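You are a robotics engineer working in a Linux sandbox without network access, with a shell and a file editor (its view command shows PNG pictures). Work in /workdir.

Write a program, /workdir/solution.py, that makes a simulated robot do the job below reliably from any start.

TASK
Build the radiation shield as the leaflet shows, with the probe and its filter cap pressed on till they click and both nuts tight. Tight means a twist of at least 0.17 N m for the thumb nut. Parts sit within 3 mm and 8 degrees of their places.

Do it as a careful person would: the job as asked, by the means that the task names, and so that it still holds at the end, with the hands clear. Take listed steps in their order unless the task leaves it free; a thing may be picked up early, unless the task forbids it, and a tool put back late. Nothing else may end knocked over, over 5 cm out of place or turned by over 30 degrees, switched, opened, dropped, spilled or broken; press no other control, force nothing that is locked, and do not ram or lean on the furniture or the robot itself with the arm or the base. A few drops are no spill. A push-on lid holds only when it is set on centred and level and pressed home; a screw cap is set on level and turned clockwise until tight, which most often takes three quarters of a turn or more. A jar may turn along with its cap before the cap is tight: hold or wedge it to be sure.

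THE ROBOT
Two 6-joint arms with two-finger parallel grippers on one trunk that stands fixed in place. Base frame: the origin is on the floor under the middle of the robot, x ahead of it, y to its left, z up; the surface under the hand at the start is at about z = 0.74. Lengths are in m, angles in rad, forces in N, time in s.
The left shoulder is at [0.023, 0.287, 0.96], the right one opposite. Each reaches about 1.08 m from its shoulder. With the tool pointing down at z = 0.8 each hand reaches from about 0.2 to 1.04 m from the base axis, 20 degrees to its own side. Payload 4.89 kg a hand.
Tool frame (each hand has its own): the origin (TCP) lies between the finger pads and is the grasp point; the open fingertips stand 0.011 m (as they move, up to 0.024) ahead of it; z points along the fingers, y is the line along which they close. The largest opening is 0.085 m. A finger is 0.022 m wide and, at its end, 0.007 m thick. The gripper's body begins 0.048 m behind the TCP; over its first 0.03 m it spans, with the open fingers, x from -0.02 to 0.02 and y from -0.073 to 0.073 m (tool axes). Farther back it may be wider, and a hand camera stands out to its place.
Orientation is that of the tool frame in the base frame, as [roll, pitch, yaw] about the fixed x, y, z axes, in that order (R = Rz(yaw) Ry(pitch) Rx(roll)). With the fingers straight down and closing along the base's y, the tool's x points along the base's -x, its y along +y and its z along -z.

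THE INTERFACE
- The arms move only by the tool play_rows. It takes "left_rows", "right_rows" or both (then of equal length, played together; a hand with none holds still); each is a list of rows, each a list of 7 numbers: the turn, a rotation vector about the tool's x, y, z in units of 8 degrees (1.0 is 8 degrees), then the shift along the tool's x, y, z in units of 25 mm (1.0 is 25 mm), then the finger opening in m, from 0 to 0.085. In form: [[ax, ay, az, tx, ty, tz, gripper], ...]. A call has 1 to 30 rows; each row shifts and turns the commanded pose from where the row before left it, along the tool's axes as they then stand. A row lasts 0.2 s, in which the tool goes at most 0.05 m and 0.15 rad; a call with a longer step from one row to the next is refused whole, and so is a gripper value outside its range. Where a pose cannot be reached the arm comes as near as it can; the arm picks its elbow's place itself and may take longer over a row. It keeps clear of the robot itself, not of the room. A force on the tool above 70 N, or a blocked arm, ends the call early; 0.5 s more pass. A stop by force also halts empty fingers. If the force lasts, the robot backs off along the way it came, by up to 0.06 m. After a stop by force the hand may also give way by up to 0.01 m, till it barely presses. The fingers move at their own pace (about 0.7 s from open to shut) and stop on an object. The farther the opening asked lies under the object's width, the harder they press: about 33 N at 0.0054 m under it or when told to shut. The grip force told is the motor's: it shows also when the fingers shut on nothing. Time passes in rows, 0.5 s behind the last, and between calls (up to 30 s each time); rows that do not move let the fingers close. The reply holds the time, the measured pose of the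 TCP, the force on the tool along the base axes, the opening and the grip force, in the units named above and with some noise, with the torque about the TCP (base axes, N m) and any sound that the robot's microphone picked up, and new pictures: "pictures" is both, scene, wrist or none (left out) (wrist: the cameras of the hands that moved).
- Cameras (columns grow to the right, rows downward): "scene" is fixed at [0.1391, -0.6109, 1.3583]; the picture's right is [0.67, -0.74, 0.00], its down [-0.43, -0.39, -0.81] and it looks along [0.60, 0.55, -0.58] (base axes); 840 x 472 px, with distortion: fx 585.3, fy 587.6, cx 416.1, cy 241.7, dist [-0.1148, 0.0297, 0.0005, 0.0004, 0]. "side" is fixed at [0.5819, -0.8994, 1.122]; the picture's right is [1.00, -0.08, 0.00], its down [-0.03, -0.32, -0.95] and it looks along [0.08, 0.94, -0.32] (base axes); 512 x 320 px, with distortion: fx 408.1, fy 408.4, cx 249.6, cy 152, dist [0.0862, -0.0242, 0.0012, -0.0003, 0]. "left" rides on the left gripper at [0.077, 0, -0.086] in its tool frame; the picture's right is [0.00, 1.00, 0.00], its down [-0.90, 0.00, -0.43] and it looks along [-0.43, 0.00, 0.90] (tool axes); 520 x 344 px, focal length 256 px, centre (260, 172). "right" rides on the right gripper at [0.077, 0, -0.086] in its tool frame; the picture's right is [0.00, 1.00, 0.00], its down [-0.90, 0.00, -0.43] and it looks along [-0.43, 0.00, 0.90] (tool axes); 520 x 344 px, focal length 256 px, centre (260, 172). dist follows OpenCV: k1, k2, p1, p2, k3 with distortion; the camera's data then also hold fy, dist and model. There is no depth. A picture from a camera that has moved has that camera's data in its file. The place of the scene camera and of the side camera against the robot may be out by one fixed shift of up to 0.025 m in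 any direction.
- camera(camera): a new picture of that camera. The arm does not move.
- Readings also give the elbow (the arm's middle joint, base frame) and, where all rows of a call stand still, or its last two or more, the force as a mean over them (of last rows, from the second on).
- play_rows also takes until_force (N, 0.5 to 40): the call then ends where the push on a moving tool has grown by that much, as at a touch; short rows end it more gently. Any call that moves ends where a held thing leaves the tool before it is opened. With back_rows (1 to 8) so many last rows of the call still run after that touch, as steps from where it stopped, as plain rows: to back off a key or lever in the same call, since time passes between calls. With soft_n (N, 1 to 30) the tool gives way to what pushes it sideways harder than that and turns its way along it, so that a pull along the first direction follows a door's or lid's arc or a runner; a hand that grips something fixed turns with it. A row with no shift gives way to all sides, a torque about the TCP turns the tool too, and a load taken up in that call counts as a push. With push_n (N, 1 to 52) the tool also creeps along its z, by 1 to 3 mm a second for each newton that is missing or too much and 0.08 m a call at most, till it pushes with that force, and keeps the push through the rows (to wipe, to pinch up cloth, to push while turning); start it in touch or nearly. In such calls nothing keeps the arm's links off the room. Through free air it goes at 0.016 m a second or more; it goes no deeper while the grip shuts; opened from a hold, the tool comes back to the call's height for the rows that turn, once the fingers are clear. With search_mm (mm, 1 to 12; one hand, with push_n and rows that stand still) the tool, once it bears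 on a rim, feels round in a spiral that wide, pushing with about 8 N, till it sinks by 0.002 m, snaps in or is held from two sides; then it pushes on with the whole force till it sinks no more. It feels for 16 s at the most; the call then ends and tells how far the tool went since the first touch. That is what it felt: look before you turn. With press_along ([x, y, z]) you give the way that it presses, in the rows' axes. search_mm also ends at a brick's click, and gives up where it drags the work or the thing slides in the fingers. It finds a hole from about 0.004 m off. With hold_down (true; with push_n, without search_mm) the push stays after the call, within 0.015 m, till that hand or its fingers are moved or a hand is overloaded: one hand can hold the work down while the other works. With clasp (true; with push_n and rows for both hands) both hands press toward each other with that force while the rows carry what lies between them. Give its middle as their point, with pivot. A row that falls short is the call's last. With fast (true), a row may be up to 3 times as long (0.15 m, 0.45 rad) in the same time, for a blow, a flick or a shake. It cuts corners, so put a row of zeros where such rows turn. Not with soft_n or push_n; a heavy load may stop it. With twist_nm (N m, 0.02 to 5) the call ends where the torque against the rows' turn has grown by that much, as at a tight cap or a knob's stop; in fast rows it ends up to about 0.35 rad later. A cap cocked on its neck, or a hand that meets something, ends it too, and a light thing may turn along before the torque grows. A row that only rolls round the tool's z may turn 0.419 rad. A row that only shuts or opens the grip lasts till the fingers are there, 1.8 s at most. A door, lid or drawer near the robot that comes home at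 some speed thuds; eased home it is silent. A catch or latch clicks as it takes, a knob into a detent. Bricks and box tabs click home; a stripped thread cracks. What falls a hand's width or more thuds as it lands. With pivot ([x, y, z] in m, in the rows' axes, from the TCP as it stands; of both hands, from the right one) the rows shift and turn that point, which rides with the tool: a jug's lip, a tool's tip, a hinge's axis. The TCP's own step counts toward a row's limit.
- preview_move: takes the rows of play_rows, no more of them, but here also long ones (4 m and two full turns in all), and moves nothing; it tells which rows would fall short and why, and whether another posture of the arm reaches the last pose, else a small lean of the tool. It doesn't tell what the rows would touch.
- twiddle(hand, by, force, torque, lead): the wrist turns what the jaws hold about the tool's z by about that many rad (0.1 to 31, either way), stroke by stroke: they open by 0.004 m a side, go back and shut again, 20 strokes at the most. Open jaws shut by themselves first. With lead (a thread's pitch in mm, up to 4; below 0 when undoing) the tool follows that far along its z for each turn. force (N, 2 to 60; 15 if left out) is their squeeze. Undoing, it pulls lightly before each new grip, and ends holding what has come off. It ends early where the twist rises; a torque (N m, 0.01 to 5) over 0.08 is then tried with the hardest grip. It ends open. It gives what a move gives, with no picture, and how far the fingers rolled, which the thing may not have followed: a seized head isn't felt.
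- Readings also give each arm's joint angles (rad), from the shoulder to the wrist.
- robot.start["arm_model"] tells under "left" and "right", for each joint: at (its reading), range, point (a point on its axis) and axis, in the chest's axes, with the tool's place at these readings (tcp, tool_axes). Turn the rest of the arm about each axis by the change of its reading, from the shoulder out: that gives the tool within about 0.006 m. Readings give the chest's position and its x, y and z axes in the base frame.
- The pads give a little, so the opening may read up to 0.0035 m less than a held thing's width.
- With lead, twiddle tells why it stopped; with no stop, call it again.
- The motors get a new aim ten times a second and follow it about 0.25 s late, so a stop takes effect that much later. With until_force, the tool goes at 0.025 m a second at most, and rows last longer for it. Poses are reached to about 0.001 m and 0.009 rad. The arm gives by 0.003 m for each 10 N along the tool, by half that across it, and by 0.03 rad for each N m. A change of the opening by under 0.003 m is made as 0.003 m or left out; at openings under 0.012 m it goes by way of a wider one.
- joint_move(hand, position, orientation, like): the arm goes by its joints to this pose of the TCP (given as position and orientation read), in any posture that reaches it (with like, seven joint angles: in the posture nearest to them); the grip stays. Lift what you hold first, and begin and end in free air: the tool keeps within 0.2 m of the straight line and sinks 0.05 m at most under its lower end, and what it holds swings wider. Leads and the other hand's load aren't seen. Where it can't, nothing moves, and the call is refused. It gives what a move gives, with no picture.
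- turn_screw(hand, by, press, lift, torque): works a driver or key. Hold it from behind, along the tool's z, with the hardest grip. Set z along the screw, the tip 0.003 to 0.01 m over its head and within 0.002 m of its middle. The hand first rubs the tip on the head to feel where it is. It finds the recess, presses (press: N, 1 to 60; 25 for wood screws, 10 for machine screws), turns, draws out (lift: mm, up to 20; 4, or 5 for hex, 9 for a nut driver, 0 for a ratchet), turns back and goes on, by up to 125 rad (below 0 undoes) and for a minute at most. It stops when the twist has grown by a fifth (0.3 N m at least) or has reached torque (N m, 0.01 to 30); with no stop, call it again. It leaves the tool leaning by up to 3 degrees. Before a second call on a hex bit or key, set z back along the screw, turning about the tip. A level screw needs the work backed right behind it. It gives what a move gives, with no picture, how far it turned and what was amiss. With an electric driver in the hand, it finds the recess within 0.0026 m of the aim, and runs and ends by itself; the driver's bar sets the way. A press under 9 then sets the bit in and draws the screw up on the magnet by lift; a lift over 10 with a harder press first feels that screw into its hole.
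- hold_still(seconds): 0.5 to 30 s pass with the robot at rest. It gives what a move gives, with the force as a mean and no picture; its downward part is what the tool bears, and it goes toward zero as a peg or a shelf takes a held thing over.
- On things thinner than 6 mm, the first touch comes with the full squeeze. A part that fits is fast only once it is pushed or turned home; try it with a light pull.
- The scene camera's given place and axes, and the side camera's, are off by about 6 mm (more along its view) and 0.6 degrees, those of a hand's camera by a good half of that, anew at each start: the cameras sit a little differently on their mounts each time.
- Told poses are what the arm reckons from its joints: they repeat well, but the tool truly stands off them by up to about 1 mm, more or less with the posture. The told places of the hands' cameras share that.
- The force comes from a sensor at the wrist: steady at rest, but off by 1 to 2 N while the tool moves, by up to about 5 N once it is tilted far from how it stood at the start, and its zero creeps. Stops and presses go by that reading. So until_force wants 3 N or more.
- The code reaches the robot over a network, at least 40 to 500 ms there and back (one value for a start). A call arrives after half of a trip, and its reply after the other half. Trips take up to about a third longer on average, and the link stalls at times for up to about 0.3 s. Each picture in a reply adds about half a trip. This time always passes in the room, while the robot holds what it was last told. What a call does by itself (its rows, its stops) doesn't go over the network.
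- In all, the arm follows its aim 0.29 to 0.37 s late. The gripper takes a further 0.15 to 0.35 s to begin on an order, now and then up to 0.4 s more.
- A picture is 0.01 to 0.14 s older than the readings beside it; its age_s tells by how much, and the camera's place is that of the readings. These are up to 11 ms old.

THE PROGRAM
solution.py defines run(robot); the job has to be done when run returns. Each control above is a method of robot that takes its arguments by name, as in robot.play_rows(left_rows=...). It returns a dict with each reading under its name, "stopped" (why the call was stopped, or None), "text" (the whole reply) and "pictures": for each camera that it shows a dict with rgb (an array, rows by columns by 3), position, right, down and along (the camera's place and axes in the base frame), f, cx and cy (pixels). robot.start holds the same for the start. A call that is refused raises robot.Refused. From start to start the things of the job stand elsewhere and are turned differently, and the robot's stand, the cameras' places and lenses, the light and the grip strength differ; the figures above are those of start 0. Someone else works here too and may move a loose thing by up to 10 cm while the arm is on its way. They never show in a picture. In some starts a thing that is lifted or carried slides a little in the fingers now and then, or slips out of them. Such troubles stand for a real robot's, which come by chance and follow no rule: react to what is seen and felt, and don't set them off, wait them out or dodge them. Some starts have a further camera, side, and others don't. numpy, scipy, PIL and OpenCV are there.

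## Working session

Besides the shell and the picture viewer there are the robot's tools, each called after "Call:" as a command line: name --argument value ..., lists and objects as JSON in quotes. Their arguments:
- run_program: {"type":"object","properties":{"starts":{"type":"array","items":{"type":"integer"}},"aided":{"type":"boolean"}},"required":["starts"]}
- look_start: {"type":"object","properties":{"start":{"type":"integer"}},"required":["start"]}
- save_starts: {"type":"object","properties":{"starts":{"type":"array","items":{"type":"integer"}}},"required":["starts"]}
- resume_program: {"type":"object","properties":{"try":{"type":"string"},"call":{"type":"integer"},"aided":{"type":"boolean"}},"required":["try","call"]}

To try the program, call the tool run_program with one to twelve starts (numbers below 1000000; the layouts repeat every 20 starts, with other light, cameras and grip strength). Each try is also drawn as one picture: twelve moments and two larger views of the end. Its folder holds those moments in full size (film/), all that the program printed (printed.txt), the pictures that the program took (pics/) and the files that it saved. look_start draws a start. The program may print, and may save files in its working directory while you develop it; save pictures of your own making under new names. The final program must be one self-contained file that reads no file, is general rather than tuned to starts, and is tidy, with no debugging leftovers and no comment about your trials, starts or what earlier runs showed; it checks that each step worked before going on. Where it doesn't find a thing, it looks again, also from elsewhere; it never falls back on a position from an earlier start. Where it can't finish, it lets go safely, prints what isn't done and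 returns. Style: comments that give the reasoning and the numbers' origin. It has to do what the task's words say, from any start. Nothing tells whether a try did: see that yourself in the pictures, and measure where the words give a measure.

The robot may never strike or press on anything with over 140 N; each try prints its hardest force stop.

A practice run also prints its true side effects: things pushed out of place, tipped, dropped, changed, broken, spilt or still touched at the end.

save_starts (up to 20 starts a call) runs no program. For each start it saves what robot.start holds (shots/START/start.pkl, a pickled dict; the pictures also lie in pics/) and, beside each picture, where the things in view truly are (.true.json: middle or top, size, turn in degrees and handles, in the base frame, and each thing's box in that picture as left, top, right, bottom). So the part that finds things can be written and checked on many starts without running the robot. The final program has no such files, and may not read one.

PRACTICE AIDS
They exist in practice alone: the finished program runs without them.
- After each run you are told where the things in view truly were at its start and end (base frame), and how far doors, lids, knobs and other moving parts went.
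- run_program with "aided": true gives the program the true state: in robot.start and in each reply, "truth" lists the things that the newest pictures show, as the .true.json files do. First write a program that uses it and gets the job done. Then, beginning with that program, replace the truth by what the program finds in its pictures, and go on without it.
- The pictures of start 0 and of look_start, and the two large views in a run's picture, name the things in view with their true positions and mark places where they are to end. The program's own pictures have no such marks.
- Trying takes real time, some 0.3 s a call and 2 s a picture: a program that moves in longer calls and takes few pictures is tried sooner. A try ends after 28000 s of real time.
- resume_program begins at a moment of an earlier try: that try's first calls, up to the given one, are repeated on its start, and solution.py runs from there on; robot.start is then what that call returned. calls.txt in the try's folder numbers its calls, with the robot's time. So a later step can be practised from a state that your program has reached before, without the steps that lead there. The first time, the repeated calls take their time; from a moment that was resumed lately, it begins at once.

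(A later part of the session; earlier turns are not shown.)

Call:
run_program --starts '[0,1,2,3,4,5,6,7,8,9]'

```text
start 0: the program ran to its end; ended at 87 s after 31 calls; force stops 0; side effects: none; picture: runs/010_start0/film.png
truly, at the start (base frame, m): rod spacer middle [0.641, -0.172, 0.757], turned -157.0 degrees; rod spacer middle [0.885, -0.066, 0.757], turned -34.0 degrees; louvre plate middle [0.673, 0.363, 0.755], turned -129.0 degrees; rod spacer middle [0.69, -0.274, 0.757], turned 9.0 degrees; rod spacer middle [0.643, -0.314, 0.757], turned 75.0 degrees; louvre plate middle [0.644, -0.012, 0.757], turned -30.0 degrees; rod spacer middle [0.757, -0.212, 0.757], turned 105.0 degrees; rod spacer middle [0.722, -0.272, 0.757], turned -170.0 degrees; louvre plate middle [0.884, 0.276, 0.757], turned -11.0 degrees; rod spacer middle [0.641, -0.281, 0.757], turned -15.0 degrees; rod spacer middle [0.704, -0.307, 0.757], turned 41.0 degrees; louvre plate middle [0.845, 0.135, 0.757], turned -90.0 degrees; rod spacer middle [0.625, -0.383, 0.747], turned 43.0 degrees; rod spacer middle [0.809, -0.4, 0.747], turned -19.0 degrees; shield roof middle [0.845, -0.17, 0.763], turned -90.0 degrees; air probe middle [0.715, -0.191, 0.758], turned 94.0 degrees
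truly, at the end (base frame, m): rod spacer middle [0.641, -0.172, 0.757], turned -157.0 degrees; rod spacer middle [0.885, -0.066, 0.757], turned -34.0 degrees; louvre plate middle [0.673, 0.363, 0.755], turned -129.0 degrees; rod spacer middle [0.69, -0.274, 0.757], turned 9.0 degrees; rod spacer middle [0.643, -0.314, 0.757], turned 75.0 degrees; louvre plate middle [0.644, -0.012, 0.757], turned -30.0 degrees; rod spacer middle [0.757, -0.212, 0.757], turned 105.0 degrees; rod spacer middle [0.722, -0.272, 0.757], turned -170.0 degrees; louvre plate middle [0.884, 0.276, 0.757], turned -11.0 degrees; rod spacer middle [0.641, -0.281, 0.757], turned -15.0 degrees; rod spacer middle [0.704, -0.307, 0.757], turned 41.0 degrees; louvre plate middle [0.845, 0.135, 0.757], turned -90.0 degrees; rod spacer middle [0.625, -0.383, 0.747], turned 43.0 degrees; rod spacer middle [0.809, -0.4, 0.747], turned -19.0 degrees; shield roof middle [0.845, -0.17, 0.763], turned -90.0 degrees; air probe middle [0.715, -0.191, 0.758], turned 94.0 degrees
begin 8573.611463785172
[ 0.6142 -0.3535  0.75  ] [0.909  0.3393 0.75  ]
end 67.77559900283813 87.3

start 1: the program ran to its end; ended at 86 s after 31 calls; force stops 0; side effects: none; picture: runs/010_start1/film.png
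truly, at the start (base frame, m): rod spacer middle [0.351, -0.394, 0.747], turned -135.0 degrees; rod spacer middle [0.364, -0.126, 0.757], turned -49.0 degrees; louvre plate middle [0.411, 0.29, 0.757], turned -166.0 degrees; rod spacer middle [0.479, -0.323, 0.757], turned -55.0 degrees; rod spacer middle [0.51, -0.234, 0.757], turned 70.0 degrees; louvre plate middle [0.399, -0.007, 0.757], turned 142.0 degrees; rod spacer middle [0.51, -0.291, 0.757], turned -52.0 degrees; rod spacer middle [0.372, -0.272, 0.757], turned -34.0 degrees; louvre plate middle [0.595, 0.23, 0.757], turned -90.0 degrees; rod spacer middle [0.392, -0.235, 0.757], turned -53.0 degrees; rod spacer middle [0.443, -0.308, 0.757], turned -32.0 degrees; louvre plate middle [0.595, 0.085, 0.757], turned -90.0 degrees; rod spacer middle [0.578, -0.314, 0.757], turned 3.0 degrees; rod spacer middle [0.484, -0.444, 0.747], turned 88.0 degrees; shield roof middle [0.595, -0.22, 0.763], turned -90.0 degrees; air probe middle [0.399, -0.45, 0.748], turned 99.0 degrees
truly, at the end (base frame, m): rod spacer middle [0.351, -0.394, 0.747], turned -135.0 degrees; rod spacer middle [0.364, -0.126, 0.757], turned -49.0 degrees; louvre plate middle [0.411, 0.29, 0.757], turned -166.0 degrees; rod spacer middle [0.479, -0.323, 0.757], turned -55.0 degrees; rod spacer middle [0.51, -0.234, 0.757], turned 70.0 degrees; louvre plate middle [0.399, -0.007, 0.757], turned 142.0 degrees; rod spacer middle [0.51, -0.291, 0.757], turned -52.0 degrees; rod spacer middle [0.372, -0.272, 0.757], turned -34.0 degrees; louvre plate middle [0.595, 0.23, 0.757], turned -90.0 degrees; rod spacer middle [0.392, -0.235, 0.757], turned -53.0 degrees; rod spacer middle [0.443, -0.308, 0.757], turned -32.0 degrees; louvre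 plate middle [0.595, 0.085, 0.757], turned -90.0 degrees; rod spacer middle [0.578, -0.314, 0.757], turned 3.0 degrees; rod spacer middle [0.484, -0.444, 0.747], turned 88.0 degrees; shield roof middle [0.595, -0.22, 0.763], turned -90.0 degrees; air probe middle [0.399, -0.45, 0.748], turned 99.0 degrees
begin 8558.567939281464
[ 0.3655 -0.4062  0.75  ] [0.6655 0.2868 0.75  ]
end 68.32116937637329 86.0

start 2: the program ran to its end; ended at 86 s after 31 calls; force stops 0; side effects: none; picture: runs/010_start2/film.png
truly, at the start (base frame, m): rod spacer middle [0.718, -0.001, 0.757], turned -135.0 degrees; rod spacer middle [0.442, -0.093, 0.757], turned -17.0 degrees; louvre plate middle [0.488, 0.261, 0.757], turned 14.0 degrees; rod spacer middle [0.426, -0.453, 0.747], turned 99.0 degrees; rod spacer middle [0.556, -0.236, 0.757], turned -90.0 degrees; louvre plate middle [0.476, 0.101, 0.757], turned 2.0 degrees; rod spacer middle [0.566, -0.341, 0.757], turned 41.0 degrees; rod spacer middle [0.443, -0.353, 0.757], turned -76.0 degrees; louvre plate middle [0.645, 0.23, 0.757], turned -90.0 degrees; rod spacer middle [0.422, -0.384, 0.757], turned 7.0 degrees; rod spacer middle [0.495, -0.321, 0.757], turned 149.0 degrees; louvre plate middle [0.645, 0.085, 0.757], turned -90.0 degrees; rod spacer middle [0.444, -0.314, 0.757], turned 75.0 degrees; rod spacer middle [0.671, -0.414, 0.757], turned -106.0 degrees; shield roof middle [0.645, -0.22, 0.763], turned -90.0 degrees; air probe middle [0.556, -0.31, 0.758], turned -25.0 degrees
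truly, at the end (base frame, m): rod spacer middle [0.718, -0.001, 0.757], turned -135.0 degrees; rod spacer middle [0.442, -0.093, 0.757], turned -17.0 degrees; louvre plate middle [0.488, 0.261, 0.757], turned 14.0 degrees; rod spacer middle [0.426, -0.453, 0.747], turned 99.0 degrees; rod spacer middle [0.556, -0.236, 0.757], turned -90.0 degrees; louvre plate middle [0.476, 0.101, 0.757], turned 2.0 degrees; rod spacer middle [0.566, -0.341, 0.757], turned 41.0 degrees; rod spacer middle [0.443, -0.353, 0.757], turned -76.0 degrees; louvre plate middle [0.645, 0.23, 0.757], turned -90.0 degrees; rod spacer middle [0.422, -0.384, 0.757], turned 7.0 degrees; rod spacer middle [0.495, -0.321, 0.757], turned 149.0 degrees; louvre plate middle [0.645, 0.085, 0.757], turned -90.0 degrees; rod spacer middle [0.444, -0.314, 0.757], turned 75.0 degrees; rod spacer middle [0.671, -0.414, 0.757], turned -106.0 degrees; shield roof middle [0.645, -0.22, 0.763], turned -90.0 degrees; air probe middle [0.556, -0.31, 0.758], turned -25.0 degrees
begin 8538.9681122303
[ 0.4169 -0.4114  0.75  ] [0.72   0.2831 0.75  ]
end 71.59865355491638 85.7

start 3: the program ran to its end; ended at 89 s after 31 calls; force stops 0; side effects: none; picture: runs/010_start3/film.png
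truly, at the start (base frame, m): rod spacer middle [0.364, -0.339, 0.757], turned 118.0 degrees; rod spacer middle [0.386, -0.162, 0.757], turned 124.0 degrees; louvre plate middle [0.414, 0.36, 0.756], turned 125.0 degrees; rod spacer middle [0.37, -0.266, 0.757], turned -169.0 degrees; rod spacer middle [0.366, -0.38, 0.747], turned -11.0 degrees; louvre plate middle [0.38, 0.085, 0.757], turned 132.0 degrees; rod spacer middle [0.51, -0.294, 0.757], turned -46.0 degrees; rod spacer middle [0.45, -0.232, 0.757], turned 57.0 degrees; louvre plate middle [0.644, 0.29, 0.757], turned -35.0 degrees; rod spacer middle [0.391, -0.238, 0.757], turned -84.0 degrees; rod spacer middle [0.52, -0.238, 0.757], turned 162.0 degrees; louvre plate middle [0.595, 0.135, 0.757], turned -90.0 degrees; rod spacer middle [0.377, -0.408, 0.747], turned 17.0 degrees; rod spacer middle [0.561, -0.409, 0.747], turned -43.0 degrees; shield roof middle [0.611, -0.15, 0.763], turned 101.0 degrees; air probe middle [0.583, -0.256, 0.758], turned 37.0 degrees
truly, at the end (base frame, m): rod spacer middle [0.364, -0.339, 0.757], turned 118.0 degrees; rod spacer middle [0.386, -0.162, 0.757], turned 124.0 degrees; louvre plate middle [0.414, 0.36, 0.756], turned 125.0 degrees; rod spacer middle [0.37, -0.266, 0.757], turned -169.0 degrees; rod spacer middle [0.366, -0.38, 0.747], turned -11.0 degrees; louvre plate middle [0.38, 0.085, 0.757], turned 132.0 degrees; rod spacer middle [0.51, -0.294, 0.757], turned -46.0 degrees; rod spacer middle [0.45, -0.232, 0.757], turned 57.0 degrees; louvre plate middle [0.644, 0.29, 0.757], turned -35.0 degrees; rod spacer middle [0.391, -0.238, 0.757], turned -84.0 degrees; rod spacer middle [0.52, -0.238, 0.757], turned 162.0 degrees; louvre plate middle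 [0.595, 0.135, 0.757], turned -90.0 degrees; rod spacer middle [0.377, -0.408, 0.747], turned 17.0 degrees; rod spacer middle [0.561, -0.409, 0.747], turned -43.0 degrees; shield roof middle [0.611, -0.15, 0.763], turned 101.0 degrees; air probe middle [0.583, -0.256, 0.758], turned 37.0 degrees
begin 8558.710144281387
[ 0.3645 -0.3621  0.75  ] [0.6653 0.331  0.75  ]
end 70.94213223457336 88.7

start 4: the program ran to its end; ended at 93 s after 31 calls; force stops 0; side effects: none; picture: runs/010_start4/film.png
truly, at the start (base frame, m): rod spacer middle [0.39, -0.243, 0.746], turned -79.0 degrees; rod spacer middle [0.471, -0.176, 0.757], turned -67.0 degrees; louvre plate middle [0.497, 0.218, 0.757], turned 22.0 degrees; rod spacer middle [0.446, -0.465, 0.757], turned -10.0 degrees; rod spacer middle [0.621, -0.375, 0.757], turned -38.0 degrees; louvre plate middle [0.451, -0.041, 0.757], turned 162.0 degrees; rod spacer middle [0.568, -0.344, 0.757], turned -111.0 degrees; rod spacer middle [0.726, -0.364, 0.757], turned -66.0 degrees; louvre plate middle [0.645, 0.18, 0.757], turned -90.0 degrees; rod spacer middle [0.728, -0.302, 0.757], turned 175.0 degrees; rod spacer middle [0.483, -0.281, 0.757], turned -165.0 degrees; louvre plate middle [0.634, 0.045, 0.757], turned 77.0 degrees; rod spacer middle [0.433, -0.515, 0.747], turned 32.0 degrees; rod spacer middle [0.535, -0.518, 0.747], turned -2.0 degrees; shield roof middle [0.645, -0.27, 0.763], turned -90.0 degrees; air probe middle [0.442, -0.358, 0.758], turned 150.0 degrees
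truly, at the end (base frame, m): rod spacer middle [0.39, -0.243, 0.746], turned -79.0 degrees; rod spacer middle [0.471, -0.176, 0.757], turned -67.0 degrees; louvre plate middle [0.497, 0.218, 0.757], turned 22.0 degrees; rod spacer middle [0.446, -0.465, 0.757], turned -10.0 degrees; rod spacer middle [0.621, -0.375, 0.757], turned -38.0 degrees; louvre plate middle [0.451, -0.041, 0.757], turned 162.0 degrees; rod spacer middle [0.568, -0.344, 0.757], turned -111.0 degrees; rod spacer middle [0.726, -0.364, 0.757], turned -66.0 degrees; louvre plate middle [0.645, 0.18, 0.757], turned -90.0 degrees; rod spacer middle [0.728, -0.302, 0.757], turned 175.0 degrees; rod spacer middle [0.483, -0.281, 0.757], turned -165.0 degrees; louvre plate middle [0.634, 0.045, 0.757], turned 77.0 degrees; rod spacer middle [0.433, -0.515, 0.747], turned 32.0 degrees; rod spacer middle [0.535, -0.518, 0.747], turned -2.0 degrees; shield roof middle [0.645, -0.27, 0.763], turned -90.0 degrees; air probe middle [0.442, -0.358, 0.758], turned 150.0 degrees
begin 8539.20365023613
[ 0.418  -0.4556  0.75  ] [0.7156 0.2269 0.75  ]
end 75.14032554626465 92.9

start 5: the program ran to its end; ended at 97 s after 31 calls; force stops 0; side effects: none; picture: runs/010_start5/film.png
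truly, at the start (base frame, m): rod spacer middle [0.313, -0.312, 0.757], turned -50.0 degrees; rod spacer middle [0.373, -0.021, 0.757], turned -176.0 degrees; louvre plate middle [0.384, 0.246, 0.757], turned -89.0 degrees; rod spacer middle [0.367, -0.323, 0.757], turned -111.0 degrees; rod spacer middle [0.367, -0.357, 0.757], turned -158.0 degrees; louvre plate middle [0.338, -0.114, 0.757], turned 102.0 degrees; rod spacer middle [0.331, -0.487, 0.747], turned 51.0 degrees; rod spacer middle [0.455, -0.299, 0.757], turned -179.0 degrees; louvre plate middle [0.545, 0.18, 0.757], turned -90.0 degrees; rod spacer middle [0.563, -0.349, 0.757], turned -94.0 degrees; rod spacer middle [0.496, -0.39, 0.757], turned -159.0 degrees; louvre plate middle [0.545, 0.035, 0.757], turned -90.0 degrees; rod spacer middle [0.43, -0.359, 0.757], turned 9.0 degrees; rod spacer middle [0.6, -0.465, 0.757], turned 34.0 degrees; shield roof middle [0.531, -0.267, 0.763], turned -180.0 degrees; air probe middle [0.609, -0.354, 0.758], turned 60.0 degrees
truly, at the end (base frame, m): rod spacer middle [0.313, -0.312, 0.757], turned -50.0 degrees; rod spacer middle [0.373, -0.021, 0.757], turned -176.0 degrees; louvre plate middle [0.384, 0.246, 0.757], turned -89.0 degrees; rod spacer middle [0.367, -0.323, 0.757], turned -111.0 degrees; rod spacer middle [0.367, -0.357, 0.757], turned -158.0 degrees; louvre plate middle [0.338, -0.114, 0.757], turned 102.0 degrees; rod spacer middle [0.331, -0.487, 0.747], turned 51.0 degrees; rod spacer middle [0.455, -0.299, 0.757], turned -179.0 degrees; louvre plate middle [0.545, 0.18, 0.757], turned -90.0 degrees; rod spacer middle [0.563, -0.349, 0.757], turned -94.0 degrees; rod spacer middle [0.496, -0.39, 0.757], turned -159.0 degrees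; louvre plate middle [0.545, 0.035, 0.757], turned -90.0 degrees; rod spacer middle [0.43, -0.359, 0.757], turned 9.0 degrees; rod spacer middle [0.6, -0.465, 0.757], turned 34.0 degrees; shield roof middle [0.531, -0.267, 0.763], turned -180.0 degrees; air probe middle [0.609, -0.354, 0.758], turned 60.0 degrees
begin 8538.02907037735
[ 0.3115 -0.4653  0.75  ] [0.6204 0.2366 0.75  ]
end 78.54056191444397 96.8

start 6: the program ran to its end; ended at 84 s after 31 calls; force stops 0; side effects: none; picture: runs/010_start6/film.png
truly, at the start (base frame, m): rod spacer middle [0.701, 0.016, 0.757], turned -173.0 degrees; rod spacer middle [0.403, -0.089, 0.747], turned -45.0 degrees; louvre plate middle [0.476, 0.354, 0.756], turned -66.0 degrees; rod spacer middle [0.727, -0.247, 0.757], turned 52.0 degrees; rod spacer middle [0.514, -0.19, 0.757], turned -123.0 degrees; louvre plate middle [0.442, 0.132, 0.757], turned 162.0 degrees; rod spacer middle [0.484, -0.324, 0.757], turned -178.0 degrees; rod spacer middle [0.439, -0.32, 0.757], turned -141.0 degrees; louvre plate middle [0.652, 0.287, 0.757], turned -73.0 degrees; rod spacer middle [0.435, -0.247, 0.757], turned 173.0 degrees; rod spacer middle [0.506, -0.285, 0.757], turned -47.0 degrees; louvre plate middle [0.645, 0.135, 0.757], turned -90.0 degrees; rod spacer middle [0.561, -0.225, 0.757], turned -27.0 degrees; rod spacer middle [0.761, -0.362, 0.747], turned -110.0 degrees; shield roof middle [0.645, -0.17, 0.763], turned -90.0 degrees; air probe middle [0.682, -0.273, 0.758], turned 135.0 degrees
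truly, at the end (base frame, m): rod spacer middle [0.701, 0.016, 0.757], turned -173.0 degrees; rod spacer middle [0.403, -0.089, 0.747], turned -45.0 degrees; louvre plate middle [0.476, 0.354, 0.756], turned -66.0 degrees; rod spacer middle [0.727, -0.247, 0.757], turned 52.0 degrees; rod spacer middle [0.514, -0.19, 0.757], turned -123.0 degrees; louvre plate middle [0.442, 0.132, 0.757], turned 162.0 degrees; rod spacer middle [0.484, -0.324, 0.757], turned -178.0 degrees; rod spacer middle [0.439, -0.32, 0.757], turned -141.0 degrees; louvre plate middle [0.652, 0.287, 0.757], turned -73.0 degrees; rod spacer middle [0.435, -0.247, 0.757], turned 173.0 degrees; rod spacer middle [0.506, -0.285, 0.757], turned -47.0 degrees; louvre plate middle [0.645, 0.135, 0.757], turned -90.0 degrees; rod spacer middle [0.561, -0.225, 0.757], turned -27.0 degrees; rod spacer middle [0.761, -0.362, 0.747], turned -110.0 degrees; shield roof middle [0.645, -0.17, 0.763], turned -90.0 degrees; air probe middle [0.682, -0.273, 0.758], turned 135.0 degrees
begin 8557.617272138596
[ 0.4112 -0.3543  0.75  ] [0.7144 0.3282 0.75  ]
end 66.90741562843323 84.3

start 7: the program ran to its end; ended at 87 s after 31 calls; force stops 0; side effects: none; picture: runs/010_start7/film.png
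truly, at the start (base frame, m): rod spacer middle [0.301, -0.259, 0.747], turned 20.0 degrees; rod spacer middle [0.595, 0.047, 0.757], turned 38.0 degrees; louvre plate middle [0.403, 0.335, 0.757], turned 91.0 degrees; rod spacer middle [0.452, -0.296, 0.757], turned 114.0 degrees; rod spacer middle [0.504, -0.253, 0.757], turned -34.0 degrees; louvre plate middle [0.339, 0.103, 0.757], turned 126.0 degrees; rod spacer middle [0.624, -0.225, 0.757], turned 1.0 degrees; rod spacer middle [0.617, -0.272, 0.757], turned 45.0 degrees; louvre plate middle [0.556, 0.271, 0.757], turned 86.0 degrees; rod spacer middle [0.327, -0.324, 0.757], turned 55.0 degrees; rod spacer middle [0.361, -0.219, 0.757], turned -101.0 degrees; louvre plate middle [0.545, 0.135, 0.757], turned -90.0 degrees; rod spacer middle [0.382, -0.189, 0.757], turned -168.0 degrees; rod spacer middle [0.529, -0.416, 0.747], turned -87.0 degrees; shield roof middle [0.536, -0.164, 0.763], turned 102.0 degrees; air probe middle [0.317, -0.186, 0.758], turned 41.0 degrees
truly, at the end (base frame, m): rod spacer middle [0.301, -0.259, 0.747], turned 20.0 degrees; rod spacer middle [0.595, 0.047, 0.757], turned 38.0 degrees; louvre plate middle [0.403, 0.335, 0.757], turned 91.0 degrees; rod spacer middle [0.452, -0.296, 0.757], turned 114.0 degrees; rod spacer middle [0.504, -0.253, 0.757], turned -34.0 degrees; louvre plate middle [0.339, 0.103, 0.757], turned 126.0 degrees; rod spacer middle [0.624, -0.225, 0.757], turned 1.0 degrees; rod spacer middle [0.617, -0.272, 0.757], turned 45.0 degrees; louvre plate middle [0.556, 0.271, 0.757], turned 86.0 degrees; rod spacer middle [0.327, -0.324, 0.757], turned 55.0 degrees; rod spacer middle [0.361, -0.219, 0.757], turned -101.0 degrees; louvre plate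 middle [0.545, 0.135, 0.757], turned -90.0 degrees; rod spacer middle [0.382, -0.189, 0.757], turned -168.0 degrees; rod spacer middle [0.529, -0.416, 0.747], turned -87.0 degrees; shield roof middle [0.536, -0.164, 0.763], turned 102.0 degrees; air probe middle [0.317, -0.186, 0.758], turned 41.0 degrees
begin 8539.329268932343
[ 0.317  -0.3571  0.75  ] [0.6164 0.3317 0.75  ]
end 72.28876781463623 87.2

start 8: the program ran to its end; ended at 82 s after 31 calls; force stops 0; side effects: none; picture: runs/010_start8/film.png
truly, at the start (base frame, m): rod spacer middle [0.425, -0.104, 0.757], turned 83.0 degrees; rod spacer middle [0.647, -0.037, 0.757], turned 103.0 degrees; louvre plate middle [0.432, 0.374, 0.754], turned -103.0 degrees; rod spacer middle [0.386, -0.243, 0.757], turned 69.0 degrees; rod spacer middle [0.479, -0.28, 0.757], turned -4.0 degrees; louvre plate middle [0.405, -0.009, 0.757], turned -13.0 degrees; rod spacer middle [0.516, -0.245, 0.757], turned 5.0 degrees; rod spacer middle [0.69, -0.241, 0.747], turned 30.0 degrees; louvre plate middle [0.634, 0.28, 0.757], turned -103.0 degrees; rod spacer middle [0.376, -0.338, 0.757], turned 119.0 degrees; rod spacer middle [0.473, -0.242, 0.757], turned -111.0 degrees; louvre plate middle [0.595, 0.135, 0.757], turned -90.0 degrees; rod spacer middle [0.387, -0.177, 0.757], turned 130.0 degrees; rod spacer middle [0.517, -0.345, 0.757], turned -49.0 degrees; shield roof middle [0.572, -0.161, 0.763], turned -81.0 degrees; air probe middle [0.693, -0.178, 0.748], turned -1.0 degrees
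truly, at the end (base frame, m): rod spacer middle [0.425, -0.104, 0.757], turned 83.0 degrees; rod spacer middle [0.647, -0.037, 0.757], turned 103.0 degrees; louvre plate middle [0.432, 0.374, 0.754], turned -103.0 degrees; rod spacer middle [0.386, -0.243, 0.757], turned 69.0 degrees; rod spacer middle [0.479, -0.28, 0.757], turned -4.0 degrees; louvre plate middle [0.405, -0.009, 0.757], turned -13.0 degrees; rod spacer middle [0.516, -0.245, 0.757], turned 5.0 degrees; rod spacer middle [0.69, -0.241, 0.747], turned 30.0 degrees; louvre plate middle [0.634, 0.28, 0.757], turned -103.0 degrees; rod spacer middle [0.376, -0.338, 0.757], turned 119.0 degrees; rod spacer middle [0.473, -0.242, 0.757], turned -111.0 degrees; louvre plate middle [0.595, 0.135, 0.757], turned -90.0 degrees; rod spacer middle [0.387, -0.177, 0.757], turned 130.0 degrees; rod spacer middle [0.517, -0.345, 0.757], turned -49.0 degrees; shield roof middle [0.572, -0.161, 0.763], turned -81.0 degrees; air probe middle [0.693, -0.178, 0.748], turned -1.0 degrees
begin 8556.431616306305
[ 0.3674 -0.3585  0.75  ] [0.6678 0.3362 0.75  ]
end 66.40060329437256 82.3

start 9: the program ran to its end; ended at 88 s after 31 calls; force stops 0; side effects: none; picture: runs/010_start9/film.png
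truly, at the start (base frame, m): rod spacer middle [0.578, 0.011, 0.757], turned 12.0 degrees; rod spacer middle [0.535, 0.019, 0.757], turned -8.0 degrees; louvre plate middle [0.313, 0.311, 0.757], turned 94.0 degrees; rod spacer middle [0.341, -0.323, 0.757], turned 66.0 degrees; rod spacer middle [0.285, -0.19, 0.757], turned 8.0 degrees; louvre plate middle [0.295, 0.157, 0.757], turned 115.0 degrees; rod spacer middle [0.557, -0.277, 0.757], turned 142.0 degrees; rod spacer middle [0.293, -0.362, 0.757], turned 57.0 degrees; louvre plate middle [0.552, 0.29, 0.757], turned -70.0 degrees; rod spacer middle [0.44, -0.193, 0.757], turned -139.0 degrees; rod spacer middle [0.35, -0.198, 0.757], turned 85.0 degrees; louvre plate middle [0.495, 0.135, 0.757], turned -90.0 degrees; rod spacer middle [0.299, -0.225, 0.757], turned -49.0 degrees; rod spacer middle [0.542, -0.322, 0.757], turned -153.0 degrees; shield roof middle [0.521, -0.143, 0.763], turned -179.0 degrees; air probe middle [0.405, -0.264, 0.758], turned 103.0 degrees
truly, at the end (base frame, m): rod spacer middle [0.578, 0.011, 0.757], turned 12.0 degrees; rod spacer middle [0.535, 0.019, 0.757], turned -8.0 degrees; louvre plate middle [0.313, 0.311, 0.757], turned 94.0 degrees; rod spacer middle [0.341, -0.323, 0.757], turned 66.0 degrees; rod spacer middle [0.285, -0.19, 0.757], turned 8.0 degrees; louvre plate middle [0.295, 0.157, 0.757], turned 115.0 degrees; rod spacer middle [0.557, -0.277, 0.757], turned 142.0 degrees; rod spacer middle [0.293, -0.362, 0.757], turned 57.0 degrees; louvre plate middle [0.552, 0.29, 0.757], turned -70.0 degrees; rod spacer middle [0.44, -0.193, 0.757], turned -139.0 degrees; rod spacer middle [0.35, -0.198, 0.757], turned 85.0 degrees; louvre plate middle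 [0.495, 0.135, 0.757], turned -90.0 degrees; rod spacer middle [0.299, -0.225, 0.757], turned -49.0 degrees; rod spacer middle [0.542, -0.322, 0.757], turned -153.0 degrees; shield roof middle [0.521, -0.143, 0.763], turned -179.0 degrees; air probe middle [0.405, -0.264, 0.758], turned 103.0 degrees
begin 8575.064984798431
[ 0.2607 -0.3594  0.75  ] [0.569  0.3398 0.75  ]
end 68.69430088996887 88.2
```

```bash
cd /workdir; ls runs | tail -12; tail -25 solution.py
```

```text
009_start2
009_start3
010_start0
010_start1
010_start2
010_start3
010_start4
010_start5
010_start6
010_start7
010_start8
010_start9
            r=a(**kw); _pk.dump((n,kw,r,_time.time()-s._t),s._f); s._f.flush(); return r
        return f
    def note(s,*a): _pk.dump(('note',{},a,_time.time()-s._t),s._f); s._f.flush()
def run(robot):
    robot=Logged(robot); t0=_time.time(); print('begin',t0%10000)
    L,R=Arm(robot,'left'),Arm(robot,'right'); P=[]
    for a in (L,R):
        a.move(Pose([0.36,-0.22*a.inward-0.04,1.12],tool_axes(0)),rest=2,pictures='wrist'); robot.note('over')
        p=a.reply['pictures'][a.side]; im=cv2.GaussianBlur(p['rgb'].astype(float),(0,0),1.5)+5
        g=np.log(im[...,1])-np.log(np.maximum(im[...,0],im[...,2])); v,u=np.nonzero(cv2.erode(((g>0.02)&(im[...,1]**2>1.25*im[...,0]*im[...,2])).astype(np.uint8),np.ones((7,7))))
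        c=a.pose@a.mount; d=np.c_[(u-259.5)/256.5,(v-171.5)/256.5,np.ones(len(u))]@c.R.T; P.append(c.p+d*((0.75-c.p[2])/d[:,2:]))
    lo,hi=np.percentile(np.vstack(P),[0.3,99.7],axis=0); mid=(lo+hi)/2; print(lo,hi)
    base=mid+[0.04,0,0.05]
    L.move(Pose([0.36,0.4,1.05],tool_axes(0)))
    for a in (R,L):
        s=-a.inward
        for dx,dy,yaw in ((-.06,.1,0),(-.06,.24,-40),(-.06,.38,40),(-.06,.36,-40),(.11,.36,-40),(.11,.38,40),(.11,.24,-40),(.11,.1,0)):
            try: a.move(a.looking_at(mid+[dx,s*dy,0],0.30,tool_axes(s*yaw*DEG)),rest=2,pictures='wrist'); robot.note('survey')
            except Trouble as e: print(e,dx,dy)
        for yaw,tilt in ((-70,0),(-30,15),(0,0),(30,15),(70,0)):
            p=a.looking_at(base,0.23,tool_axes(s*yaw*DEG,tilt*DEG))
            if a.reaches(p): a.move(p,rest=2,pictures='wrist'); robot.note('base')
            else: print('no reach',a.side,yaw)
        a.move(Pose([0.36,0.45*s,1.05],tool_axes(0)))
    print('end',_time.time()-t0,L.reply['time'])
```

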